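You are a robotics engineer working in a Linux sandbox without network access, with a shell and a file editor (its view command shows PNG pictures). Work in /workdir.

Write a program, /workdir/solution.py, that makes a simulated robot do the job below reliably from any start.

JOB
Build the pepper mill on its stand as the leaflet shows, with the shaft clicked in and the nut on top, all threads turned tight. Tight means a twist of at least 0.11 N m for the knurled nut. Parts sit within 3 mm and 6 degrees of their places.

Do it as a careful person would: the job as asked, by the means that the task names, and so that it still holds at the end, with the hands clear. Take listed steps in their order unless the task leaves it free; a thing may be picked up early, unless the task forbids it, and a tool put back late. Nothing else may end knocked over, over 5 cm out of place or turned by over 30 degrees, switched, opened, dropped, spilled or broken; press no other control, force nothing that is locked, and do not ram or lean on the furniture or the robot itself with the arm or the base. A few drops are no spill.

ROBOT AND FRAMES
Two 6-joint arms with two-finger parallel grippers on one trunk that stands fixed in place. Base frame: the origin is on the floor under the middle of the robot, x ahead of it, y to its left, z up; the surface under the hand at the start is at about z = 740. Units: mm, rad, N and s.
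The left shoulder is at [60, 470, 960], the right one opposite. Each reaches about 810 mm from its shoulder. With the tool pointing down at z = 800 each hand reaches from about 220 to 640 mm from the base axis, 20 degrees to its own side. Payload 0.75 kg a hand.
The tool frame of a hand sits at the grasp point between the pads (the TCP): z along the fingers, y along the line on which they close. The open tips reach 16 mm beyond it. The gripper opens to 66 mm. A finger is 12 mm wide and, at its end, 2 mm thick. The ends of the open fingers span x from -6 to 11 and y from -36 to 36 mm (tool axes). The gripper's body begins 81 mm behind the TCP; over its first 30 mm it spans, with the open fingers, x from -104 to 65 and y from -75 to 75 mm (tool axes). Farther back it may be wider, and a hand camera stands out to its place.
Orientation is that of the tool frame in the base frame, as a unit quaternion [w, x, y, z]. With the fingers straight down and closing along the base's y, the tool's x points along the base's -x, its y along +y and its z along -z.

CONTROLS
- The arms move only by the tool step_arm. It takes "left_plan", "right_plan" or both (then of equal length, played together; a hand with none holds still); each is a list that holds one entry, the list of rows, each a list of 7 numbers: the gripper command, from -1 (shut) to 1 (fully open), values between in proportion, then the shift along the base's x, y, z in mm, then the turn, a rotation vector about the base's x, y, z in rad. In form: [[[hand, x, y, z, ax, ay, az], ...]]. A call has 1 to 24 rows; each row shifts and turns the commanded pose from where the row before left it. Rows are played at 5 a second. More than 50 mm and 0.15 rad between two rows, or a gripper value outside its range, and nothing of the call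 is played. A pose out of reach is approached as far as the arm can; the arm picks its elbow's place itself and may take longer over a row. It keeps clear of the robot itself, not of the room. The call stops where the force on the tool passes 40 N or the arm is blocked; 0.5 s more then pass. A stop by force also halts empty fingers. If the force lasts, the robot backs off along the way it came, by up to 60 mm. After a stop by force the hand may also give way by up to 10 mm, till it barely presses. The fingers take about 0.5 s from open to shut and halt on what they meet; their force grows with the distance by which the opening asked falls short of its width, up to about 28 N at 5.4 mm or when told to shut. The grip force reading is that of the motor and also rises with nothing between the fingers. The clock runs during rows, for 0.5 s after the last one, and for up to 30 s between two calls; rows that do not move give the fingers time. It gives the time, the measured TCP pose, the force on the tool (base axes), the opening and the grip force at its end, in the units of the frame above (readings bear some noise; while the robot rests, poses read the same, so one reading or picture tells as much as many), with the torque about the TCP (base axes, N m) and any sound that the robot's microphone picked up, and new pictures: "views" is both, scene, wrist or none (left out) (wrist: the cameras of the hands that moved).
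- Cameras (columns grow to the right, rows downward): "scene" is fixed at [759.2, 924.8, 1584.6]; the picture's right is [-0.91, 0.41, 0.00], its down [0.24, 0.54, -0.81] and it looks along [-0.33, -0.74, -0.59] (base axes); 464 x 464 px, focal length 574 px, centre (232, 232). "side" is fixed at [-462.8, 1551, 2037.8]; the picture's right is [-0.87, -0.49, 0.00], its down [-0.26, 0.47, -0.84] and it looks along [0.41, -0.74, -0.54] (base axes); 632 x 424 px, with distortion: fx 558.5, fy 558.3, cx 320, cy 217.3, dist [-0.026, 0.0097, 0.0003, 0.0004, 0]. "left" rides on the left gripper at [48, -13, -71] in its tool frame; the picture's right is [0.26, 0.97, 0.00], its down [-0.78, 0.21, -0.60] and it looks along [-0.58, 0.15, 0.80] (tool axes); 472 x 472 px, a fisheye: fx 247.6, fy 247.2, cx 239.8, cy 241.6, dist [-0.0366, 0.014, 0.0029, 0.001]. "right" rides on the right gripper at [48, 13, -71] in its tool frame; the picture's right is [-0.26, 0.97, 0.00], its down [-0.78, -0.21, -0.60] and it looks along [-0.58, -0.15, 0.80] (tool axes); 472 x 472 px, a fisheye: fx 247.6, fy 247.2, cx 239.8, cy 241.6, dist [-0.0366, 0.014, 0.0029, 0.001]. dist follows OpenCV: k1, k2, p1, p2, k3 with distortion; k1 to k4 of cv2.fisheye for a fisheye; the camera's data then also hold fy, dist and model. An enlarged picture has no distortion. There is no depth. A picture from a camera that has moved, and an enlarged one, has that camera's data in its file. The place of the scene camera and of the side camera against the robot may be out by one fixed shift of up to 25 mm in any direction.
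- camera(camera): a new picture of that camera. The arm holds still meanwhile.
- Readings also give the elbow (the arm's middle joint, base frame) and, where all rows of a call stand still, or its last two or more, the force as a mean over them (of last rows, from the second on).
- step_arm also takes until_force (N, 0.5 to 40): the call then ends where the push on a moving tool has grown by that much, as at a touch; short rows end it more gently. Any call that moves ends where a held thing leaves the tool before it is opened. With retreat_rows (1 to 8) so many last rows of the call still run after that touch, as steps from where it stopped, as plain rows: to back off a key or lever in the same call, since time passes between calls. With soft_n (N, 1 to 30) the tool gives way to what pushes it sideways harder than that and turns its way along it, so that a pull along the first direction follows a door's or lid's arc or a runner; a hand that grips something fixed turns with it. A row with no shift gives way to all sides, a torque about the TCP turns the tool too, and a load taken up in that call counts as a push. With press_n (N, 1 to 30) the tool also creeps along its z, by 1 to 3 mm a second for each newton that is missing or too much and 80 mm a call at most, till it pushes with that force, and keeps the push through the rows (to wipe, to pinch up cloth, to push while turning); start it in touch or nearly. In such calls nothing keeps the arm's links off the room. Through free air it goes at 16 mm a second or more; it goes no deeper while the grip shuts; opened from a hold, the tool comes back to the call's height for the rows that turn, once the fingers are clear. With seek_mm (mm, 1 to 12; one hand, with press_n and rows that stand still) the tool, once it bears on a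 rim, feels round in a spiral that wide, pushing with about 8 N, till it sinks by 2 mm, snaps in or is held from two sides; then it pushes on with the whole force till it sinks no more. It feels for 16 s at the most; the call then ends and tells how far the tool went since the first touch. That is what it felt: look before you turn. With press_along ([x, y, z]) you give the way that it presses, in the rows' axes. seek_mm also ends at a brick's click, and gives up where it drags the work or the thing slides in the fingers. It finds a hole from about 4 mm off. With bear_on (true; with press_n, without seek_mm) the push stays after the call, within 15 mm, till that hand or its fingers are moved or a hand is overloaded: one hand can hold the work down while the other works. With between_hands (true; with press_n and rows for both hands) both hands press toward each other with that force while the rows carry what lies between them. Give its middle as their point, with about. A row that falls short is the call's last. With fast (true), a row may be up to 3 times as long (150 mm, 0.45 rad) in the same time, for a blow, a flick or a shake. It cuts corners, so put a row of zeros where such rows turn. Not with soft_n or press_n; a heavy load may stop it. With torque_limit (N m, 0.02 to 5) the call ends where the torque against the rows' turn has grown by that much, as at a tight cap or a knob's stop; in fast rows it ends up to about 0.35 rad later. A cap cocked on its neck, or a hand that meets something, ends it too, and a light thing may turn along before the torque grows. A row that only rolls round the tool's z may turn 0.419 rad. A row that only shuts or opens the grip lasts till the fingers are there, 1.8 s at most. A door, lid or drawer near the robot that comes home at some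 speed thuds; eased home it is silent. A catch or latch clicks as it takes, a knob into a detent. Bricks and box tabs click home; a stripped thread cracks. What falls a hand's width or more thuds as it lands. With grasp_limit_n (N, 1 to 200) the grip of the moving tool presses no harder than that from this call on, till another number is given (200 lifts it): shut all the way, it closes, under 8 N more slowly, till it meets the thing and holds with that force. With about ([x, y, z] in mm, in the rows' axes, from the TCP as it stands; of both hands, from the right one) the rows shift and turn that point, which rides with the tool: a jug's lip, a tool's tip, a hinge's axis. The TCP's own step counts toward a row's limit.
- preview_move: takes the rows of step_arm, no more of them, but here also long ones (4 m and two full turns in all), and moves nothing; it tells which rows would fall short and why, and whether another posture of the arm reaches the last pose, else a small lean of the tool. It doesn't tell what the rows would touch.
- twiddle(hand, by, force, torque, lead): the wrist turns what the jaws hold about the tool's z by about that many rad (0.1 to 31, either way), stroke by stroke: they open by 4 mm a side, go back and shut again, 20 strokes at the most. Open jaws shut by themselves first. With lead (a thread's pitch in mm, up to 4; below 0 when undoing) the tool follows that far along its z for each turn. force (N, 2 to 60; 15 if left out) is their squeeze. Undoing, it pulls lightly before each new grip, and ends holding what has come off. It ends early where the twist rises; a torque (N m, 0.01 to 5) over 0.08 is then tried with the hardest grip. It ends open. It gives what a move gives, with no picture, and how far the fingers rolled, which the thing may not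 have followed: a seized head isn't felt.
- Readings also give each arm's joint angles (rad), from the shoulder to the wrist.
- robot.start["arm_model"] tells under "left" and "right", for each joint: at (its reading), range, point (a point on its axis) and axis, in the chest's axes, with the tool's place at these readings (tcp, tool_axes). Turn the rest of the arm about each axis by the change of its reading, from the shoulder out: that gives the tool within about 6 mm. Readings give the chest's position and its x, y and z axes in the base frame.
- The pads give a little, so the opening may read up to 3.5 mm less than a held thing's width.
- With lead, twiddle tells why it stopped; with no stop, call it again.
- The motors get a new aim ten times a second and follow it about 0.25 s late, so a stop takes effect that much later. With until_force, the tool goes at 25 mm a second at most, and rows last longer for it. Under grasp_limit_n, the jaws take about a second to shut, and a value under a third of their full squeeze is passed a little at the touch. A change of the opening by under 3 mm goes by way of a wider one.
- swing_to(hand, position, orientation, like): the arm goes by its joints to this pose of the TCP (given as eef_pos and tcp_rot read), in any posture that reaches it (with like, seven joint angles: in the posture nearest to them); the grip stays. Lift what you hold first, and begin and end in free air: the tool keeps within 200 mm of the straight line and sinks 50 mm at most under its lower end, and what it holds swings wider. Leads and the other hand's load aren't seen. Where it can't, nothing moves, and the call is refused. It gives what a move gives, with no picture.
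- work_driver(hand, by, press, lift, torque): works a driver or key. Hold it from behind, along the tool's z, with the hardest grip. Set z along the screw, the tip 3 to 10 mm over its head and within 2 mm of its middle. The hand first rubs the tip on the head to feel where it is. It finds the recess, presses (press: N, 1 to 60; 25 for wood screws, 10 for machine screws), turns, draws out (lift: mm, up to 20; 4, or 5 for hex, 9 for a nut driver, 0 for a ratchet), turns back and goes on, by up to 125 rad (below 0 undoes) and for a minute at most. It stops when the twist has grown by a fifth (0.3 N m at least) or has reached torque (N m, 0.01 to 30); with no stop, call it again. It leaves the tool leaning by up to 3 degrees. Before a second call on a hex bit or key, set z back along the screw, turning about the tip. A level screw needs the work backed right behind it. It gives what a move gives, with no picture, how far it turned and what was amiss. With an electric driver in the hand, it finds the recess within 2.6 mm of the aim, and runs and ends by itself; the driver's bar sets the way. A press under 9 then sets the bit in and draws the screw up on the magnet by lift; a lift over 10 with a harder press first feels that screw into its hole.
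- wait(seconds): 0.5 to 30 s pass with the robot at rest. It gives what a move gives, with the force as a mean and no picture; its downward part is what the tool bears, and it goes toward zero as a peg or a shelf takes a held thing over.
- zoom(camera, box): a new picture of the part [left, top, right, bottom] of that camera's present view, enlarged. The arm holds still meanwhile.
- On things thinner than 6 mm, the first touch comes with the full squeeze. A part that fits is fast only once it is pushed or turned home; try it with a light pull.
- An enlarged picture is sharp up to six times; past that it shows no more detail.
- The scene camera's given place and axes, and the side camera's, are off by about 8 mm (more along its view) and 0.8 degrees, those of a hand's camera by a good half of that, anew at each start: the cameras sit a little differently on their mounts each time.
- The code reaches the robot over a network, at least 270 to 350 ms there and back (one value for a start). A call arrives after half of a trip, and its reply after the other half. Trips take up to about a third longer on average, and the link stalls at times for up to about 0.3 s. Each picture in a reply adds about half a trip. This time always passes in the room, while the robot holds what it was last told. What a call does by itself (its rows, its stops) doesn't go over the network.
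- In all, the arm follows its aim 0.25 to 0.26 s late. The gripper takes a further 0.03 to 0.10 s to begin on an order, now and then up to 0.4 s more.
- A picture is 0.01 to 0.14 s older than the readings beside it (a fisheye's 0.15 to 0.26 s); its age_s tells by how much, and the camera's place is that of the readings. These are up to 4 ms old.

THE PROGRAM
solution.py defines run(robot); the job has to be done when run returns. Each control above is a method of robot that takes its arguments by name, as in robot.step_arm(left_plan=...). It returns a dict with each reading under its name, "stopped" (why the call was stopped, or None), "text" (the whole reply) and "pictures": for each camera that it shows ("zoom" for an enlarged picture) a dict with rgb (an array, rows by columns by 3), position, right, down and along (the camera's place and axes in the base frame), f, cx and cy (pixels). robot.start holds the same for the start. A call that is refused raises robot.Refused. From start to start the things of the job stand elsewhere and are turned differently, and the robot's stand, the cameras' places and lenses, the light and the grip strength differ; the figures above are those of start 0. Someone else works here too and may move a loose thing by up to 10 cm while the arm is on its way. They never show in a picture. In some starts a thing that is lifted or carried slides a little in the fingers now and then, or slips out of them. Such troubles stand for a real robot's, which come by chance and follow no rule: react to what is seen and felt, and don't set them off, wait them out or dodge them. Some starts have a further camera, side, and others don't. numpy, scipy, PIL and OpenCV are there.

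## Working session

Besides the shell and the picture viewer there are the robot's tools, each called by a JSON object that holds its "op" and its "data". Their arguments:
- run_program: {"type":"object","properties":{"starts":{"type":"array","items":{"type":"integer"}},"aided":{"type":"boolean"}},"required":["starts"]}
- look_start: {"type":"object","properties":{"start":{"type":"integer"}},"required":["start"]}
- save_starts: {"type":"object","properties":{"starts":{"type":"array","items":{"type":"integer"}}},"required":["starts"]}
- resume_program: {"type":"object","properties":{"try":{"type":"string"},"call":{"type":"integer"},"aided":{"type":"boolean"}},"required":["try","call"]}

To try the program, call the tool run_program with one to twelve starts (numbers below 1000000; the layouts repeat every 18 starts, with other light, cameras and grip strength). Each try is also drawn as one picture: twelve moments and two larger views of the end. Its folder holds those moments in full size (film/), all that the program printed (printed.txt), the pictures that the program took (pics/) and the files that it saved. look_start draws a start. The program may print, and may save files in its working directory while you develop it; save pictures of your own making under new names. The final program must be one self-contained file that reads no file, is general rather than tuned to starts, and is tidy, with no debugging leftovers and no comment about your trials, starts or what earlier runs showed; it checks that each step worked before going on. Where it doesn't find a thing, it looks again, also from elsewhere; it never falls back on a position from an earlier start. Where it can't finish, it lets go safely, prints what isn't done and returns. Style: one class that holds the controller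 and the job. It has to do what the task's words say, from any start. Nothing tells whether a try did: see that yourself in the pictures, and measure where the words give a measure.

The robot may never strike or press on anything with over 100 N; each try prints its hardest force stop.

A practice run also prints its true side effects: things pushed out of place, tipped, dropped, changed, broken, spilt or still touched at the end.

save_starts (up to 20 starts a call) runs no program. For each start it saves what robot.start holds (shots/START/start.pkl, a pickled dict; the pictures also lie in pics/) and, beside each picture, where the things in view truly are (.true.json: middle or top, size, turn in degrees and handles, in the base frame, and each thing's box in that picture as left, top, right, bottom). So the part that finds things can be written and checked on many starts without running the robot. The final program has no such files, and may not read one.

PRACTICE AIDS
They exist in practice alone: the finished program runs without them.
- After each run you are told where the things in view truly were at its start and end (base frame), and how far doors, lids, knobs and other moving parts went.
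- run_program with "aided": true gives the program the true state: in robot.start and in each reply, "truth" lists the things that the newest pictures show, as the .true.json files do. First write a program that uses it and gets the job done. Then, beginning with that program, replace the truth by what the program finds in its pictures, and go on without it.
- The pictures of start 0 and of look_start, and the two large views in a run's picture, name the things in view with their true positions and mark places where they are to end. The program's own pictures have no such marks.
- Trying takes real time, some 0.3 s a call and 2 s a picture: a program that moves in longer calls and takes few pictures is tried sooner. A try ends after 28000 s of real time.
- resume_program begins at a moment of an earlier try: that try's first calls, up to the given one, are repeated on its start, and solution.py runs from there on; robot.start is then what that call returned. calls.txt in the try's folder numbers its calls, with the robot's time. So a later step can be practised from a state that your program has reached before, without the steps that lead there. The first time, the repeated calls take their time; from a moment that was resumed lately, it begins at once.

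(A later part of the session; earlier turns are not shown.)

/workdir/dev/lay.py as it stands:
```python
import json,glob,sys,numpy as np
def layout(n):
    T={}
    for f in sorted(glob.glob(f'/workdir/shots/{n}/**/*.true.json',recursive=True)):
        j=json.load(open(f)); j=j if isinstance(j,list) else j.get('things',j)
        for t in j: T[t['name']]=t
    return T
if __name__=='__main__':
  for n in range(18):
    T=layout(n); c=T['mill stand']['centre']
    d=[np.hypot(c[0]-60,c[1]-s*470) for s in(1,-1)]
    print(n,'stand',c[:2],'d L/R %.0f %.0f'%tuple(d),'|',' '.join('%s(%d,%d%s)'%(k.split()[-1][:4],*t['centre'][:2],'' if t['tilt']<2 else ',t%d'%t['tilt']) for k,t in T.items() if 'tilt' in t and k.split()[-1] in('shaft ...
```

```bash
cd /workdir && cat src/m_ctl.py src/n_plan.py
```

```text
# ------------------------------------------------------------------ the controller and the job

SAFE_HEIGHT = 1040.0
PARK = np.array([-0.04, -0.38, 1.82, 0.0, 1.7, -0.04])
TOUR = np.array([
    [-0.61, -0.14, 1.78, 0.68, 1.46, 1.59], [0.25, -0.04, 1.92, 0.82, 0.53, 2.11],
    [0.49, 0.27, 1.35, 0.52, 1.12, 2.16], [0.83, 0.31, 1.28, 0.47, 1.23, 2.12],
    [0.29, 0.16, 1.27, 0.87, 1.68, 1.66], [0.81, -0.02, 1.43, -0.11, 1.34, 0.26],
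    [0.92, 0.23, 1.23, 0.08, 1.61, -0.88], [1.08, 0.38, 1.23, -0.75, 1.8, -1.29],
    [0.56, 0.19, 1.35, -0.34, 1.65, -1.44], [0.18, -0.23, 1.76, -0.2, 1.73, -1.03],
    [0.18, -0.06, 1.52, 0.04, 1.6, -0.48]])


class Trouble(Exception):
    """A step did not work."""


class PepperMill:
    """Drives both arms, looks for the parts and builds the mill."""

    def __init__(self, robot):
        self.robot = robot
        self.reading = robot.start
        self.errors = {h: np.zeros(len(ERROR_SPREAD)) for h in HANDS}
        self.aim = {h: self.read_tool(h) for h in HANDS}
        self.drift = {h: np.zeros((2, 6)) for h in HANDS}
        self.grip = {h: 1.0 for h in HANDS}
        self.lens = {h: robot.start["pictures"][h] for h in HANDS}
        self.mount = {h: inverse(self.read_tool(h)) @ camera_frame(self.lens[h]) for h in HANDS}
        self.wood = {}
        self.ground = None
        self.table_level = TABLE
        self.places = {}
        self.built = []
        self.held = None

    # -------------------------------------------------------------- readings

    def call(self, control, **arguments):
        try:
            reply = getattr(self.robot, control)(**arguments)
        except self.robot.Refused as reason:
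            raise Trouble("%s was refused: %s" % (control, reason))
        if "left_eef_pos" in reply:
            self.reading = reply
        return reply

    def joints(self, hand):
        return np.delete(self.reading[hand + "_joint angles"], 2)

    def read_tool(self, hand):
        turn = Rotation.from_quat(np.roll(self.reading[hand + "_tcp_rot"], -1))
        return pose(self.reading[hand + "_eef_pos"], turn.as_rotvec())

    def opening(self, hand):
        return self.reading[hand + "_opening"]

    def tool_at(self, hand, q):
        """Where the fingers truly are when the joints read q."""
        return forward(hand, true_joints(hand, q, self.errors[hand]))

    def tool(self, hand):
        q = self.joints(hand)
        return self.tool_at(hand, q) @ inverse(forward(hand, q)) @ self.read_tool(hand)

    def joints_for(self, hand, tool, flip=None):
        """The joint readings at which the fingers truly are at these poses."""
        flip = flip or (1 if self.joints(hand)[4] > 0 else -1)
        true = solve_joints(hand, tool, flip)
        return 2 * true - true_joints(hand, true, self.errors[hand])

    # -------------------------------------------------------------- moving

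    def play(self, hand, aims, **options):
        """Commands these poses, one a row. Gives why the arm stopped short, if it did."""
        rows = []
        for aim in aims:
            step = gap(self.aim[hand], aim)
            count = int(max(np.linalg.norm(step[:3]) / 48, np.linalg.norm(step[3:]) / 0.145)) + 1
            rows += [[self.grip[hand], *(step / count).tolist()]] * count
            self.aim[hand] = aim
        for first in range(0, len(rows), 24):
            reply = self.call("step_arm", **{hand + "_plan": [rows[first:first + 24]]}, **options)
            if reply["stopped"] or "out of reach" in reply["text"]:
                self.aim[hand] = self.read_tool(hand)
                return reply["stopped"] or "out of reach"
        return None

    def follow(self, hand, tools, free=True):
        """Leads the fingers through these poses, making up for each joint's sag and friction."""
        here = self.joints_for(hand, self.tool(hand))
        path = self.joints_for(hand, np.asarray(tools))
        if not np.isfinite(path).all():
            raise Trouble("a pose is out of reach")
        read = solve_joints(hand, self.read_tool(hand), np.sign(here[4]))
        path = read + wrap(np.vstack([here, path]) - here)
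        way = np.clip(np.diff(path, axis=0) / 0.0008, -1, 1)
        way = np.vstack([way[:1], way])
        middle, half = dead_band(hand, path)
        drift = self.drift[hand]
        command = path - middle + way * half - (drift[0] * (1 - way) + drift[1] * (1 + way)) / 2
        stopped = self.play(hand, forward(hand, command[0 if len(tools) > 1 else 1:]))
        if free and not stopped:
            miss = wrap(self.joints_for(hand, self.tool(hand)) - here - (path[-1] - read))
            drift += 0.6 * np.clip(miss, -0.015, 0.015) * np.maximum([-way[-1], way[-1]], 0)
        return stopped

    def line(self, hand, goal, stride=14.0, free=True):
        start = self.tool(hand)
        step = gap(start, goal)
        count = int(max(np.linalg.norm(step[:3]), 150 * np.linalg.norm(step[3:])) / stride) + 1
        return self.follow(hand, between(start, goal, count), free)

    def settle(self, hand, goal, within=0.8, point=(0, 0, 0), tries=7):
        """Closes in on the goal till the point (in the tool's frame) is within so many mm."""
        for _ in range(tries):
            tool = self.tool(hand)
            miss = (apply(goal, point) - apply(tool, point)) * [1, 1, 0.6]
            if np.linalg.norm(miss) < within and np.linalg.norm(gap(tool, goal)[3:]) < 0.012:
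                return True
            if self.line(hand, goal):
                break
        return False

    def swing(self, hand, q):
        """Goes straight by the joints to these readings."""
        start = self.joints(hand)
        count = int(np.abs((q - start) * [1.6, 1.6, 1.2, 0.7, 0.8, 0.4]).max()) + 1
        for leg in np.linspace(start, q, count + 1)[1:]:
            middle, half = dead_band(hand, leg)
            leg = leg - middle + half * np.clip((q - start) / 0.03, -1, 1)
            aim = forward(hand, leg)
            reply = self.call("swing_to", hand=hand, position=aim[:3, 3].tolist(),
                              orientation=np.roll(Rotation.from_matrix(aim[:3, :3]).as_quat(), 1).tolist(),
                              like=np.insert(leg, 2, 0).tolist())
            self.aim[hand] = self.read_tool(hand) if reply["stopped"] else aim
            if reply["stopped"]:
                return reply["stopped"]
        self.drift[hand] *= 0.5
        return None

    def set_jaws(self, hand, opening, **options):
        self.grip[hand] = float(np.clip(2 * opening / MAX_OPENING - 1, -1, 1))
        self.play(hand, [self.aim[hand]] * 2, **options)
        return self.opening(hand)

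    # -------------------------------------------------------------- looking

    def register(self, view):
        """Gives a view the true place of its camera and of its hand."""
        hand, q = view["hand"], view["q"]
        view["frame"] = true_camera(view, self.errors[hand])
        view["tool"] = view["frame"] @ inverse(self.eye(hand))
        view["wood"] = self.wood.get(hand)
        return view

    def eye(self, hand):
        """The camera's pose in the frame of the fingers."""
        return nudged(self.mount[hand], self.errors[hand][11:])

    def look(self, hand, points=None, margin=0.0):
        """A picture from this hand; enlarged to these points and so many mm round them, if given."""
        if points is None:
            view = dict(self.call("camera", camera=hand)["pictures"][hand])
        else:
            lens = dict(self.lens[hand], frame=self.tool(hand) @ self.eye(hand))
            points = np.reshape(points, (-1, 3))
            around = (points[:, None] + margin * np.vstack([np.eye(3), -np.eye(3)])).reshape(-1, 3)
            pixels = project(lens, around)
            size = lens["rgb"].shape[0]
            half = np.clip(np.ptp(pixels, axis=0).max() / 2, 36, 150)
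            middle = np.clip((pixels.min(0) + pixels.max(0)) / 2, half, size - half)
            box = [int(round(v)) for v in (*(middle - half), *(middle + half))]
            view = dict(self.call("zoom", camera=hand, box=box)["pictures"]["zoom"])
        view.update(hand=hand, q=self.joints(hand), read=camera_frame(view), opening=self.opening(hand))
        return self.register(view)

    def look_down(self, spot, margin, hands=HANDS):
        """An enlarged picture of the table round the spot, from a safe height."""
        target = np.array([spot[0], spot[1], TABLE + 10])
        rim = target + revolved(margin, 0, RING[::8])
        options = []
        for hand in hands:
            inward = unit((shoulder_of(hand) - target) * [1, 1, 0])
            for heading, lean, back in itertools.product(RING[::4], (8, 20, 32), (0, 60, 120, 180, 240)):
                tool = hand_turn(heading, lean)
                tool[:3, 3] = target + back * inward - apply(tool, self.eye(hand)[:3, 3])
                tool[2, 3] = SAFE_HEIGHT
                q = self.joints_for(hand, tool, 1)
                if within_range(q) and q[4] > 0.4:
                    view = dict(self.lens[hand], tool=tool, frame=tool @ self.eye(hand), opening=self.opening(hand))
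                    travel = np.abs(q - self.joints(hand)).sum()
                    options.append((back / 40 + 0.3 * travel - 20 * in_sight(view, rim).mean(), hand, q))
        if not options:
            raise Trouble("no view of the table at %.0f, %.0f" % tuple(spot[:2]))
        _, hand, q = min(options, key=lambda option: option[0])
        self.park(OTHER[hand])
        self.swing(hand, q)
        return self.look(hand, rim)

    def park(self, hand):
        if np.abs(self.joints(hand) - PARK).max() > 0.1:
            self.swing(hand, PARK)

    def calibrate(self):
        """Finds both arms' joint errors from pictures of the table taken in many postures."""
        views = []
        for hand in HANDS:
            self.play(hand, [shift(z=max(0, SAFE_HEIGHT + 20 - self.aim[hand][2, 3])) @ self.aim[hand]])
            self.park(hand)
        for hand in HANDS:
            for q in TOUR:
                self.swing(hand, q)
                views.append(self.look(hand))
            self.park(hand)
        for view in views:
            view["free"] = free_pixels(view)
        self.errors, _, _, counts = adjust_arms(views, feature_tracks(views))
        for hand in HANDS:
            self.wood[hand] = np.median([table_tone(self.register(v)) for v in views if v["hand"] == hand], axis=0)
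        return [self.register(view) for view in views]

    # -------------------------------------------------------------- planning

    def clearance(self, hand, q, spheres, ignored=()):
        """How far the arm keeps from all things in each posture, in units of its doubt."""
        _, fore, wrist, tool = links(hand, true_joints(hand, q, self.errors[hand]))
        share = np.linspace(0, 1, 6)[:, None]
        points = np.concatenate([apply(tool, spheres[:, :3]),
                                 fore[:, None, :3, 3] * share + wrist[:, None, :3, 3] * (1 - share)], 1)
        radius, doubt = np.vstack([spheres[:, 3:], [[40, 4]] * len(share)]).T
        body = (from_body(apply(forward(hand, q), spheres[:, :3])) - 1.35 * spheres[:, 3]).min(1) / 4
        return np.minimum(((self.distance(points, ignored) - radius) / doubt).min(1), body)

    def distance(self, points, ignored=()):
        """How far each point lies from the nearest thing, up to 90 mm."""
        flat = points.reshape(-1, 3)
        nearest = np.minimum(flat[:, 2] - self.ground.levels[cell_of(flat)] - (self.table_level - TABLE), 90)
        x, y, z = flat.T.copy()
        obstacles = [(board, self.table_level - TABLE) for board in self.ground.boards]
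        obstacles += [(obstacle, 0) for name, frame in self.places.items() if name not in ignored
                      for obstacle in part_obstacles(name, frame)]
        for obstacle, rise in obstacles:
            low, high = obstacle.low - 90, obstacle.high + 90
            close = np.flatnonzero((z < high[2]) & (y > low[1]) & (y < high[1]) & (x > low[0]) & (x < high[0]))
            nearest[close] = np.minimum(nearest[close], distance_to(obstacle, flat[close] - rise * UP))
        return nearest.reshape(points.shape[:-1])

    def costs(self, hand, path, opening, ignored=()):
        """How awkward or tight each of many ways is; the first axis of path runs along the ways."""
        q = self.joints_for(hand, np.array(path), 1)
        cost = posture_cost(q).max(0) + np.nan_to_num(np.abs(np.diff(q, axis=0)) ** 2).sum((0, -1))
        spheres, room = hand_spheres(opening), np.full(cost.shape, 30.0)
        for postures in q[np.argsort([tools[..., 2, 3].mean() for tools in path])]:
            free = (cost < 20) & (room > 0.5)
            if free.any():
                room[free] = np.minimum(room[free], self.clearance(hand, postures[free], spheres, ignored))
        return np.where((cost < 20) & (room > 0.5), cost + 6 / np.maximum(room, 0.5), np.inf)

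    def pick_costs(self, hand, name, tools):
        path = [backed_off(name, tools, distance) for distance in (0, 25, HOVER)]
        return self.costs(hand, path, opening_for(name), [name])

    def put_costs(self, hand, name, tools, rise):
        """The same for lowering a part by rise to these poses of the hand and leaving it there."""
        path = [tools @ shift(z=-45)] + [shift(z=z) @ tools for z in (0, rise / 2, rise)]
        return self.costs(hand, path, GRIPS[name][0] + 8, [name])

    def plan_carry(self, name, source, targets, rise, hands=HANDS):
        """The best way to carry a part to one of the targets: its cost, the hand and its pose on the part."""
        way_costs, ways = (np.array(column) for column in zip(*grips_on(name)))
        grips = spin(2, RING[::16 if name == "shaft" else 2])[:, None] @ ways
        if name == "spring":
            grips = np.vstack([grips, shift(z=SHAPES[name].height) @ spin(0, np.pi) @ grips])
        plans = []
        for hand in hands:
            put = self.put_costs(hand, name, targets[:, None, None] @ (grips if name in KEYED else grips[:1]), rise)
            total = np.broadcast_to(way_costs + put.min(0), grips.shape[:2]).copy()
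            usable = np.isfinite(total)
            if usable.any():
                total[usable] += self.pick_costs(hand, name, source @ grips[usable])
            best = np.unravel_index(total.argmin(), total.shape)
            plans.append(SimpleNamespace(cost=total[best], hand=hand, grip=grips[best], upright=np.eye(4) if name in KEYED
                                         else grips[best] @ inverse(ways[best[1]])))
        return min(plans, key=lambda plan: plan.cost)

    def travel(self, hand, goal):
        """Takes the hand to the goal through free air, no higher than it has to go."""
        spheres, ignored = hand_spheres(self.opening(hand)), []
        if self.held and self.held.hand == hand:
            spheres, ignored = np.vstack([spheres, part_spheres(self.held.name, self.held.frame)]), [self.held.name]
        ends = np.array([self.tool(hand), goal])
        first, last = self.joints(hand), self.joints_for(hand, goal, 1)
        if not within_range(last, 0.03):
            raise Trouble("a pose is out of reach")
        stops = [[], []]
        for options, end in zip(stops, ends):
            inward = unit((shoulder_of(hand) - end[:3, 3]) * [1, 1, 0])
            for rise, back in itertools.product((40, 90, 150, 220, 290), (0, 70, 140)):
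                q = self.joints_for(hand, shift(*(rise * UP + back * inward)) @ end, 1)
                if within_range(q) and end[2, 3] + rise < SAFE_HEIGHT + 110:
                    options.append((rise + back, [q]))
            options.append((0, []))
        routes = sorted(((a + b + 60 * len(up + down), [first] + up + down + [last])
                         for (a, up), (b, down) in itertools.product(*stops)), key=lambda route: route[0])
        at_ends = np.minimum(0.75 * self.clearance(hand, np.array([first, last]), spheres, ignored), 8)
        known = {}

        def margin(a, b):
            if (id(a), id(b)) not in known:
                path = np.linspace(a, b, int(np.abs(a - b).max() / 0.03) + 4)
                places = forward(hand, path)[:, :3, 3]
                away = [np.linalg.norm(places - end, axis=1) for end in forward(hand, [first, last])[:, :3, 3]]
                needed = np.minimum(np.minimum(at_ends[0] + away[0] / 15, at_ends[1] + away[1] / 15), 8)
                known[id(a), id(b)] = (self.clearance(hand, path, spheres, ignored) - needed).min()
            return known[id(a), id(b)]

        route = next((r for _, r in routes if all(margin(a, b) > 0 for a, b in itertools.pairwise(r))), None)
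        route = route or max((r for _, r in routes), key=lambda r: min(margin(*leg) for leg in itertools.pairwise(r)))
        for q in route[1:]:
            if self.swing(hand, q):
                raise Trouble("the arm was stopped on its way")

    def take_turn(self, hand):
        """Gets the other arm out of this one's way."""
        other = OTHER[hand]
        if np.abs(self.joints(other) - PARK).max() > 0.1:
            self.travel(other, self.tool_at(other, PARK))
```

```bash
cd /workdir && cat src/o_pick.py src/p_put.py dev/devrun.py dev/seq.py dev/lib.py solution.py
```

```text
    # -------------------------------------------------------------- taking a part

    def viewpoints(self, hand, point, distance):
        """Poses of the hand from which its camera sees the point: (cost, pose, direction to the camera)."""
        eye = self.eye(hand)
        ways = [(hand_turn(heading, lean), eye[:3, :3] @ [0, -np.sin(off), np.cos(off)])
                for heading in RING[::4] for lean in (0, 20, 42) for off in (0, 0.45)]
        tools = np.array([shift(*(point - apply(turn, eye[:3, 3] + distance * ray))) @ turn for turn, ray in ways])
        costs = self.costs(hand, [tools], MAX_OPENING)
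        travel = np.abs(self.joints_for(hand, tools, 1) - self.joints(hand)).sum(1)
        return costs + 0.3 * np.nan_to_num(travel), tools, unit((tools @ eye)[:, :3, 3] - point)

    def close_views(self, points, margin, hands=HANDS):
        """Two enlarged pictures of these points, a slanting one and one from another side."""
        points = np.reshape(points, (-1, 3))
        middle, views, first = points.mean(0), [], None
        self.open_hands()
        for _ in range(2):
            options = []
            for hand, distance in itertools.product(hands, (170, 220, 300)):
                costs, tools, towards = self.viewpoints(hand, middle, distance)
                if first is None:
                    costs += 12 * np.abs(towards[:, 2] - 0.72)
                else:
                    costs += 20 * np.abs(np.arccos(np.clip(towards @ first, -1, 1)) - 0.75) ** 2
                    costs += 10 * np.maximum(0.72 - towards[:, 2], 0)
                for k in np.argsort(costs)[:6]:
                    sight = middle + towards[k] * np.arange(45, distance - 30, 6)[:, None]
                    blocked = 6 * (self.distance(sight) < 8).any()
                    options.append((costs[k] + distance / 40 + blocked, hand, tools[k], towards[k]))
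            cost, hand, tool, first = min(options, key=lambda option: option[0])
            if not np.isfinite(cost):
                raise Trouble("no close view of %.0f, %.0f" % tuple(middle[:2]))
            hands = [hand]
            self.take_turn(hand)
            self.travel(hand, tool)
            views.append(self.look(hand, points, margin))
        return views

    def open_hands(self):
        for hand in HANDS:
            if self.grip[hand] < 1 and not (self.held and self.held.hand == hand):
                self.set_jaws(hand, MAX_OPENING)

    def inspect(self, name, hands=HANDS):
        """Measures a loose part from near by. Gives how well it matched."""
        shape, frame = SHAPES[name], self.places[name]
        spot = middle_of(shape, frame)
        views = self.close_views(spot, shape.radius + (25 if name != "stand" else 0), hands)
        frame = measure(name, frame, views)
        score = evidence(shape, frame, views)
        for view in views:
            view["fit"] = (name, frame)
        self.places[name] = frame
        self.table_level = TABLE + 2.5 * at_rest(shape, frame)
        return score

    def pick(self, name, plan):
        """Takes a part in the planned grip and lifts it."""
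        hand, shape = plan.hand, SHAPES[name]
        self.take_turn(hand)
        frame = self.places[name]
        self.travel(hand, backed_off(name, frame @ plan.grip, HOVER))
        view = self.look(hand, middle_of(shape, frame), shape.radius + 12)
        frame, _ = fit(shape, frame, [view], near(frame, (2, 2, 0.7), 0.02), (2.5, 1.8, 1.2, 0.8, 0.5, 0.4))
        self.say("pick", name, "moved", gap(self.places[name], frame), evidence(shape, frame, [view]))
        view["fit"] = (name, frame)
        tool = frame @ plan.grip
        self.set_jaws(hand, opening_for(name))
        self.line(hand, backed_off(name, tool, 22 if name == "shaft" else shape.height / 2 + 12))
        self.line(hand, backed_off(name, tool, 2), 7)
        self.settle(hand, tool, 1.0, tries=4)
        self.where(hand, "at grip", tool)
        self.set_jaws(hand, 0)
        self.where(hand, "shut", tool)
        self.held = SimpleNamespace(hand=hand, name=name, frame=inverse(self.tool(hand)) @ frame @ plan.upright)
        self.line(hand, shift(z=45) @ self.tool(hand))
        self.where(hand, "lifted")
        del self.places[name]

    def fit_held(self, view):
        """Measures how the part lies in the fingers. Gives how well it matched."""
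        name, before = self.held.name, view["tool"] @ self.held.frame
        shape = SHAPES[name]
        frame, share = fit(shape, before, [view], near(before, (1.5, 1.5, 0.7), 0.012),
                           (2.5, 1.8, 1.2, 0.8, 0.5, 0.4, 0.3), slack=0.0003)
        self.say("in hand", name, gap(before, frame) * [1, 1, 1, 57, 57, 57], "%.2f %.2f" % (share, evidence(shape, frame, [view])))
        view["before"] = before
        view["fit"] = [(name, frame)]
        self.held.frame = inverse(view["tool"]) @ frame
        return share

    def see_held(self):
        shape = SHAPES[self.held.name]
        return self.fit_held(self.look(self.held.hand, middle_of(shape, self.held_pose()), shape.radius + 8))
    # -------------------------------------------------------------- putting a part in its place

    def seats(self, name):
        """The poses in which the part sits in its place, one for each way it may be turned."""
        base = self.places["stand" if name == "shaft" else "shaft"] @ shift(z=SEATS[name])
        return base @ spin(2, RING[::16 if name in KEYED else 2])

    def held_pose(self):
        return self.tool(self.held.hand) @ self.held.frame

    def tool_for(self, frame):
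        """The pose of the hand that puts the held part at this pose."""
        return frame @ inverse(self.held.frame)

    def hold_at(self, frame, within):
        return self.settle(self.held.hand, self.tool_for(frame), within, self.held.frame[:3, 3])

    def best_target(self, targets, rise):
        costs = self.put_costs(self.held.hand, self.held.name, self.tool_for(targets), rise)
        if not np.isfinite(costs.min()):
            raise Trouble("the %s cannot be set down in this grip" % self.held.name)
        return costs.argmin()

    def blockers(self, frame):
        return [(SCREEN if self.held.name == "shaft" else SHAPES[self.held.name], frame)]

    def lookouts(self, hover, points):
        """Two poses of the hand near the hover from which the held part hides none of the points."""
        hand, name = self.held.hand, self.held.name
        offsets = sorted(ball(110, 0, 7), key=np.linalg.norm)
        frames = np.array([shift(*offset) @ hover for offset in offsets if np.linalg.norm(offset) > SHAPES[name].radius])
        tools, found = self.tool_for(frames), []
        usable = self.costs(hand, [tools], self.opening(hand))
        for frame, tool in zip(frames[usable < 14], tools[usable < 14]):
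            view = dict(self.lens[hand], tool=tool, frame=tool @ self.eye(hand), opening=self.opening(hand),
                        blockers=self.blockers(frame))
            if all(np.linalg.norm(gap(tool, other)) > 34 for other in found) and in_sight(view, points).all():
                found.append(tool)
            if len(found) == 2:
                return found[::-1]
        raise Trouble("no view past the " + name)

    def sight(self, hover, shape, base, height, radius):
        """Looks past the held part at the shape's top from two sides, and corrects where the mill stands."""
        hand, views = self.held.hand, []
        rim = apply(self.places[base], revolved(np.array([[radius], [radius / 2]]), height, RING[::4]).reshape(-1, 3))
        for tool in self.lookouts(hover, rim):
            if views:
                self.line(hand, tool)
            else:
                self.travel(hand, tool)
                self.see_held()
            views.append(self.look(hand, rim, 6))
            views[-1]["blockers"] = self.blockers(views[-1]["tool"] @ self.held.frame)
        before = self.places[base]
        shifts = ball(5, 3, 0.4)
        frame = shift(*shifts[sweep(shape, before, [shrunk(v, rim[0], 0.25) for v in views], shifts).argmax()]) @ before
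        frame, share = fit(shape, frame, views, near(before, 5, np.array([0.0005, 0.0005, 0.01])),
                           (0.8, 0.6, 0.4, 0.3, 0.2, 0.2), slack=0.0005)
        self.say("sight", gap(before, frame) * [1, 1, 1, 57, 57, 57], "%.2f %.2f" % (share, evidence(shape, frame, views)))
        for view in views:
            view["fit"] = [(shape, frame)]
        for name in ["stand"] + self.built:
            self.places[name] = frame @ inverse(before) @ self.places[name]

    def over(self, seat):
        """How high the held part is above this pose."""
        return self.held_pose()[2, 3] - seat[2, 3]

    def stir(self, goal, radius, twist=0.0):
        """Leads the part round the goal on a spiral that widens and closes again."""
        share = np.linspace(0, 1, 23)
        spiral = revolved(radius * np.minimum(1.6 * np.sin(np.pi * share), 1), 0, 5 * np.pi * share)
        poses = [shift(*spot) @ goal @ spin(2, twist * np.sin(2 * np.pi * k)) for spot, k in zip(spiral, share)]
        self.follow(self.held.hand, self.tool_for(np.array(poses)), False)

    def lower(self, seat, height, stride, twist=0.0):
        """Lowers the part to this height over its seat, and works it round where it catches."""
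        goal = shift(z=height) @ seat
        self.line(self.held.hand, self.tool_for(goal), stride, False)
        self.report("lower %.0f" % height, seat)
        for radius in (1.5, 3, 4.5):
            if self.over(goal) < 2.5:
                break
            self.stir(goal, radius, twist)
            self.report("stirred", seat)
        return self.over(goal) < 2.5

    def let_go(self):
        """Opens the fingers a little and draws them back."""
        hand, name = self.held.hand, self.held.name
        self.line(hand, self.tool(hand), free=False)
        self.places[name], self.held = self.held_pose(), None
        self.set_jaws(hand, self.opening(hand) + 10)
        self.line(hand, self.tool(hand) @ shift(z=-45), 9)

    def set_shaft(self):
        hand = self.held.hand
        way = self.best_target(self.seats("shaft"), 40)
        self.sight(shift(z=30) @ self.seats("shaft")[way], SHAPES["stand"], "stand", 22, 13)
        seat = self.seats("shaft")[way]
        self.line(hand, self.tool_for(shift(z=18) @ seat), 8)
        self.hold_at(shift(z=13) @ seat, 0.6)
        self.lower(seat, 3, 2, 0.06)
        for depth in (5, 10, 15):
            self.line(hand, self.tool_for(shift(z=-depth) @ seat), 2, False)
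            self.report("press", seat)
            if "snap" in self.reading["text"]:
                break
        self.let_go()
        self.places["shaft"] = seat

    def thread(self, name):
        hand, shaft = self.held.hand, SHAPES["shaft"]
        rise = shaft.height - SEATS[name]
        way = self.best_target(self.seats(name), rise + 10)
        self.sight(shift(z=rise + 10) @ self.seats(name)[way], TIP, "shaft", shaft.height, 7)
        seat = self.seats(name)[way]
        self.line(hand, self.tool_for(shift(z=rise + 8) @ seat), 8)
        self.hold_at(shift(z=rise + 3) @ seat, 0.5)
        self.report("above", seat)
        self.lower(seat, rise - 6, 2)
        self.lower(seat, rise - 12, 2)
        self.lower(seat, rise - 21, 2, 0.08 * (name in KEYED))
        self.lower(seat, 12, 10)
        self.hold_at(shift(z=8) @ seat, 0.8)
        self.line(hand, self.tool_for(shift(z=-4) @ seat), 2, False)
        self.report("down", seat)
        self.stir(shift(z=-4) @ seat, 3)
        self.report("home", seat)
        self.let_go()
from lib import *
class Dev(PepperMill):
    def __init__(s,robot,ck=None):
        s.log=[]; s.truth={t['name']:t for t in robot.start.get('truth',[])}; s.out=open('log.txt','w',buffering=1); s.t0=time.time(); s.n=0
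        if ck: s.robot=robot; s.reading=robot.start; s.restore(ck)
        else: super().__init__(robot)
    def say(s,*a): print('[%d %.0fs]'%(s.n,s.reading['time_s']),*a,file=s.out)
    def call(s,control,**kw):
        try: r=super().call(control,**kw); s.n+=1
        except Trouble as e: s.n+=1; s.say('REFUSED',control,e,np.round(kw.get('position',0)),np.round(kw.get('like',0),2),s.joints('left'),s.joints('right')); raise
        for t in r.get('truth',[]) or []: s.truth[t['name']]=t
        if r.get('stopped'): s.say('STOPPED',control,r['stopped'])
        if 'left_eef_pos' in r:
            extra=[l for l in r['text'].split('\n') if not l.startswith(('left_','right_','time_s','chest','left joints','right joints'))]
            if extra: s.say(control,extra)
        return r
    def look(s,*a,**kw):
        v=super().look(*a,**kw); v['truth']=dict(s.truth); v['n']=s.n; s.log.append(v); return v
    def dump(s):
        pickle.dump(dict(views=s.log,errors=s.errors,mount=s.mount),open('log.pkl','wb')); s.say('real',time.time()-s.t0,'cpu',time.process_time())
    def state(s):
        return {k:v for k,v in s.__dict__.items() if k not in('robot','out','log','t0','reading')}
    def checkpoint(s,name):
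        pickle.dump(s.state(),open(name+'.ck','wb')); s.say('CHECKPOINT',name)
    def restore(s,path):
        s.__dict__.update(pickle.load(open(path,'rb')))
    def T(s,name): return np.array(s.truth[name]['centre'])
    def where(s,h,tag='',goal=None):
        t=s.tool(h); r=s.reading
        s.say(tag,h,t[:3,3].round(1),'' if goal is None else (gap(goal,t)*[1,1,1,57.3,57.3,57.3]).round(1),'F',r[h+'_force'],'M',r[h+'_torque'],'o',r[h+'_opening'],r[h+'_grip_force'])
    def report(s,tag,seat):
        n=s.held.name; h=s.held.hand; t=s.truth.get(TN[n]); sh=s.truth.get('mill shaft'); tr=''
        if t: tr='true %s tilt %s yaw %s'%(np.array(t['centre'])-[0,0,SHAPES[n].height/2]-(np.array(s.truth['mill stand']['centre'])+[0,0,1+(0 if n=='shaft' else SEATS[n])]),t['tilt'],t['yaw'])
        s.say(tag,n,(gap(seat,s.held_pose())*[1,1,1,57.3,57.3,57.3]).round(1),'F',s.reading[h+'_force'],'o',s.reading[h+'_opening'],tr)
    def quick(s,run='013'):
        st=os.getcwd().split('_start')[-1]; S=pickle.load(open(f'/workdir/runs/{run}_start{st}/ready.ck','rb'))
        for k in('errors','wood','ground','places'): setattr(s,k,S[k])
        s.bias=np.median([apply(F,[0,0,SHAPES[n].height/2])-s.T(TN[n]) for n,F in s.places.items() if TN[n] in s.truth],axis=0)*[1,1,0]
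        for n in s.places:
            if n not in('shaft','stand'): s.places[n]=shift(*middle_of(SHAPES[n],s.places[n])[:2],TABLE+5)
        for hand in HANDS:
            s.play(hand,[shift(z=max(0,SAFE_HEIGHT+20-s.aim[hand][2,3]))@s.aim[hand]]); s.park(hand)
    def cheat(s,n):
        if n not in('shaft','stand') and TN[n] in s.truth: s.places[n]=shift(*(s.T(TN[n])+s.bias)[:2],TABLE+5)
    def err(s,n,F=None):
        F=s.places[n] if F is None else F; t=s.truth[TN[n]]
        return '%s e%s lean %.1f/%s'%(n,(apply(F,[0,0,SHAPES[n].height/2])-t['centre']).round(1),lean_of(F),t['tilt'])
TN={'stand':'mill stand','shaft':'mill shaft','ring':'grinding ring','spring':'mill spring','foot':'mill foot','band':'mill band','waist':'mill waist','window':'mill window','shoulder':'mill shoulder','bush':'guide bush','plate':'drive plate','head':'mill head','nut':'knurled nut'}
import sys; sys.path.insert(0,'/workdir/dev')
from devrun import *
import traceback
def sequence(d,names):
        for n in names:
            if not d.held:
                d.cheat(n); s=d.inspect(n); d.say('=====',d.err(n),'score %.2f'%s)
                rise=40 if n=='shaft' else 230-SEATS[n]
                plan=d.plan_carry(n,d.places[n],d.seats(n),rise)
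                d.say('plan %.1f'%plan.cost,plan.hand,plan.grip[:3,3],'lean %.0f'%(180-lean_of(plan.grip)))
                if not np.isfinite(plan.cost): break
                d.pick(n,plan); d.see_held()
                d.checkpoint('held_'+n)
            h=d.held.hand
            if n=='nut': break
            d.set_shaft() if n=='shaft' else d.thread(n)
            d.built.append(n)
            v=d.look(h,middle_of(SHAPES[n],d.places[n]),40); v['fit']=[(n,d.places[n])]
            d.say('left',[(k,d.truth[TN[k]]['centre'],d.truth[TN[k]]['tilt']) for k in ['stand']+d.built[-2:]])
            d.checkpoint('put_'+n)
import sys,pickle,time,glob,os,json
sys.path.insert(0,'/workdir/dev')
for _f in sorted(glob.glob('/workdir/src/*.py')): pass
exec(compile(''.join(open(_f).read() for _f in sorted(glob.glob('/workdir/src/*.py'))),'/workdir/mill.py','exec'))
open('/workdir/mill.py','w').write(''.join(open(_f).read() for _f in sorted(glob.glob('/workdir/src/*.py'))))
from sheet import sheet
np.set_printoptions(precision=2,suppress=True,linewidth=200)
import sys; sys.path.insert(0,'/workdir/dev')
from seq import *
def run(robot):
    d=Dev(robot)
    try:
        d.quick()
        d.inspect('stand')
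        sequence(d,SEATS)
    except Exception: d.say(traceback.format_exc())
    finally: d.dump()
```

View /workdir/start0/pics/000_scene.png

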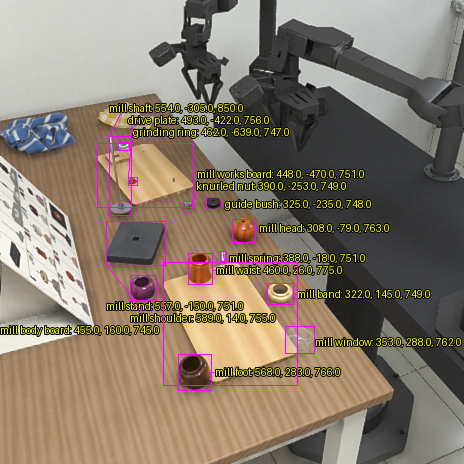

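```bash
cd /workdir && python3 dev/lay.py | head -80; ls runs; cat dev/fits.py dev/t_tip.py dev/t_hand.py dev/t_meas.py; ls shots | head -50
```

```text
0 stand [557.0, -150.0] d L/R 795 591 | ring(462,-639) spri(388,-18) foot(568,283,t13) band(322,145) wais(460,26) wind(353,288,t18) shou(589,14) bush(325,-235) plat(493,-422) head(308,-79) shaf(554,-305) nut(390,-253)
1 stand [379.0, -143.0] d L/R 691 457 | ring(319,-363,t39) spri(262,-175) foot(367,237) band(343,-21) wais(516,-133) wind(450,366,t18) shou(531,106,t16) bush(429,-393) plat(453,-285) head(558,246,t16) shaf(310,-464) nut(266,-358)
2 stand [520.0, -49.0] d L/R 694 624 | ring(357,-31) spri(529,-185) foot(564,73) band(375,149,t15) wais(323,248) wind(491,388) shou(318,388) bush(398,-159) plat(618,-338) head(467,170) shaf(422,-556) nut(523,-227)
3 stand [510.0, 46.0] d L/R 618 685 | ring(372,19) spri(460,-447) foot(591,309) band(497,549) wais(313,132) wind(308,440) shou(491,173) bush(384,-407) plat(296,-243) head(410,252) shaf(329,-125) nut(534,-83)
4 stand [505.0, 27.0] d L/R 628 667 | ring(587,-222) spri(562,-403) foot(530,523,t16) band(310,152) wais(308,448) wind(595,434) shou(384,457) bush(367,-303) plat(508,-103) head(556,307,t22) shaf(586,-110) nut(469,-429)
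5 stand [552.0, 4.0] d L/R 678 683 | ring(503,-308) spri(414,-404) foot(592,325) band(529,506) wais(332,85) wind(464,342) shou(323,342) bush(315,-131) plat(286,-208) head(320,247) shaf(483,-544,t96) nut(428,-162)
6 stand [582.0, -17.0] d L/R 714 691 | ring(587,-392) spri(500,-539) foot(493,304) band(314,369) wais(494,394) wind(330,186) shou(312,-3) bush(326,-505) plat(485,-310) head(587,308) shaf(498,-201) nut(308,-150)
7 stand [448.0, 75.0] d L/R 554 669 | ring(360,-72) spri(647,-283) foot(441,593) band(458,378) wais(557,240,t14) wind(633,549) shou(535,324) bush(637,-69) plat(589,-265) head(636,115) shaf(271,-139,t108) nut(628,-363)
8 stand [359.0, -121.0] d L/R 662 460 | ring(559,-496) spri(265,-334) foot(523,293,t17) band(535,-12) wais(273,89) wind(342,281) shou(427,297) bush(460,-263,t31) plat(424,-374) head(505,173) shaf(387,-558) nut(539,-329,t180)
9 stand [356.0, -65.0] d L/R 611 502 | ring(317,-310) spri(427,-538) foot(501,439) band(306,141) wais(389,98,t19) wind(594,165) shou(589,299) bush(563,-151) plat(465,-201) head(593,56) shaf(587,-365) nut(392,30)
10 stand [363.0, 36.0] d L/R 529 590 | ring(484,-244) spri(326,-331) foot(559,448,t17) band(470,497) wais(521,-29) wind(320,303) shou(382,551) bush(579,-209) plat(320,-383) head(341,396,t13) shaf(327,-205) nut(402,151)
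11 stand [439.0, 19.0] d L/R 589 619 | ring(562,-156) spri(570,-394,t90) foot(396,491) band(602,300,t13) wais(594,-58) wind(597,408,t13) shou(319,215) bush(454,-489) plat(487,-256) head(319,374) shaf(479,-140) nut(405,-287)
12 stand [553.0, 77.0] d L/R 630 736 | ring(350,-31) spri(435,-22) foot(591,226) band(432,392) wais(344,110) wind(585,392) shou(465,251,t20) bush(494,-284) plat(300,-297) head(320,442) shaf(556,-404) nut(362,-253)
13 stand [581.0, -103.0] d L/R 774 637 | ring(390,-404) spri(317,-354) foot(365,232) band(316,-3) wais(596,297) wind(594,178,t17) shou(352,-156) bush(325,-539) plat(341,-235) head(469,225) shaf(592,-531) nut(587,-378,t180)
14 stand [371.0, 41.0] d L/R 530 598 | ring(407,-401) spri(585,-379) foot(496,362) band(314,267) wais(437,165) wind(587,442) shou(586,270) bush(544,-157,t31) plat(459,-398) head(439,278) shaf(313,-209) nut(432,-131)
15 stand [464.0, 58.0] d L/R 577 665 | ring(304,-453) spri(405,-112) foot(567,421,t13) band(343,329,t13) wais(573,221) wind(471,498) shou(325,-84) bush(288,-211) plat(350,-195) head(310,206) shaf(426,-321) nut(399,-216)
16 stand [368.0, 14.0] d L/R 550 574 | ring(327,-141) spri(401,-143) foot(580,216) band(597,61) wais(593,-75) wind(488,400) shou(444,251) bush(572,-522) plat(513,-296,t42) head(324,233) shaf(316,-482) nut(439,-242)
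17 stand [471.0, 14.0] d L/R 614 635 | ring(567,-453) spri(519,-267) foot(390,506) band(314,13) wais(540,140,t13) wind(330,341) shou(392,235) bush(324,-414) plat(576,-214) head(522,269) shaf(334,-148) nut(460,108)
002_start13
003_start9
004_start9
005_start5
005_start9
006_start9
008_start0
008_start1
008_start11
008_start13
008_start14
008_start16
008_start2
008_start4
008_start5
008_start7
008_start8
008_start9
009_start9
010_start9
011_start9
012_start9
013_start0
013_start1
013_start11
013_start16
013_start5
013_start7
013_start8
013_start9
014_start1
014_start11
014_start16
014_start7
014_start8
014_start9
015_start0
015_start9
016_start0
017_start16
017_start9
018_start9
019_start16
019_start9
from prof import *
# fits.py run cols size idx... : views with their fitted shapes
V=pickle.load(open(f'runs/{sys.argv[1]}/log.pkl','rb'))['views']
cols=int(sys.argv[2]); size=int(sys.argv[3]); idx=[]
for a in sys.argv[4:]: idx+=list(range(len(V)))[slice(*[int(x) if x else None for x in a.split(':')])] if ':' in a else [int(a)]
ims=[]
for i in idx:
    v=V[i]; im=np.ascontiguousarray((255*(v['rgb']/255.)**.8).astype(np.uint8))
    fits=v.get('fit',[]); fits=[fits] if isinstance(fits,tuple) else fits
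    for n,F in fits: draw(v,SHAPES[n] if isinstance(n,str) else n,F,im=im)
    cv2.putText(im,'%d %s'%(i,v.get('n','')),(4,18),0,.6,(255,255,0),1); ims.append(im)
sheet(ims,'v/a.png',cols,size)
from prof import *
V=pickle.load(open('runs/019_start16/log.pkl','rb'))['views']
idx=[i for i,v in enumerate(V) if 'blockers' in v][2:]
F0=V[idx[0]]['fit'][0][1]
for a,b in zip(idx[::2],idx[1::2]):
    views=[V[a],V[b]]
    for v in views:
        for k in [k for k in v if not isinstance(k,str)]: del v[k]
    for off in([0,0,0],[2,2,1],[-3,-1,-1]):
        F1=shift(*off)@F0; ev,F=refit(TIP,[F1],views,near(F1,(3,3,2),np.array([.0005,.0005,.01])),6,3); print(gap(F0,F)[:3].round(1),'%.2f'%ev,end=' | ')
    print(a)
from prof import *
ims=[]
for run in sys.argv[1:]:
  V=pickle.load(open(f'runs/{run}/log.pkl','rb'))['views']; last=None
  for i,v in enumerate(V):
    if 'before' not in v: continue
    for k in [k for k in v if not isinstance(k,str)]: del v[k]
    n=v['fit'][0][0]; sh=SHAPES[n]
    if last!=n: rel=inverse(v['tool'])@v['before']
    last=n; before=v['tool']@rel; t=time.process_time()
    ev,F=refit(sh,tipped(sh,before,[]),[v],near(before,(2,2,1.5),.02),4,3)
    g=gap(rel,inverse(v['tool'])@F)*[1,1,1,57,57,57]
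    print(i,n,v['hand'],'tool-frame',g.round(1),'ev %.2f'%ev,'lean %.1f'%lean_of(F),v['truth'].get({'ring':'grinding ring','bush':'guide bush','plate':'drive plate','nut':'knurled nut'}.get(n,'mill '+n),{}).get('tilt'),'%.2fs'%(time.process_time()-t))
    ims.append(draw(v,sh,F))
sheet(ims,'v/a.png',7,270)
from prof3 import *
for n in sys.argv[1:] or SHAPES:
    o=[]; t0=time.process_time()
    for r,vs,c,t in pairs(n):
        for v in vs:
            for k in list(v):
                if not isinstance(k,str): del v[k]
        guess=vs[0]['fit'][1] if n in('shaft','stand') else shift(c[0]+4,c[1]-5,745)
        F=measure(n,guess,vs); yaw=wrap(np.degrees(yaw_of(F))-vs[0]['truth'][TN[n]]['yaw'],90)
        o.append('%s %d/%d%s %.2f,%.2f'%((apply(F,[0,0,SHAPES[n].height/2])-c).round(1),round(lean_of(F)),t,' y%.1f'%yaw if SHAPES[n].wired else '',evidence(SHAPES[n],F,vs),colour_miss(n,colour_of(SHAPES[n],F,vs))))
    print(n,'%.1fs'%((time.process_time()-t0)/len(o)),' | '.join(o),flush=True)
0
1
10
1004
101
11
12
123456
13
14
15
16
17
18
19
2
202
3
333
37
4
5
5005
56
6
7
77777
8
9
999999
```

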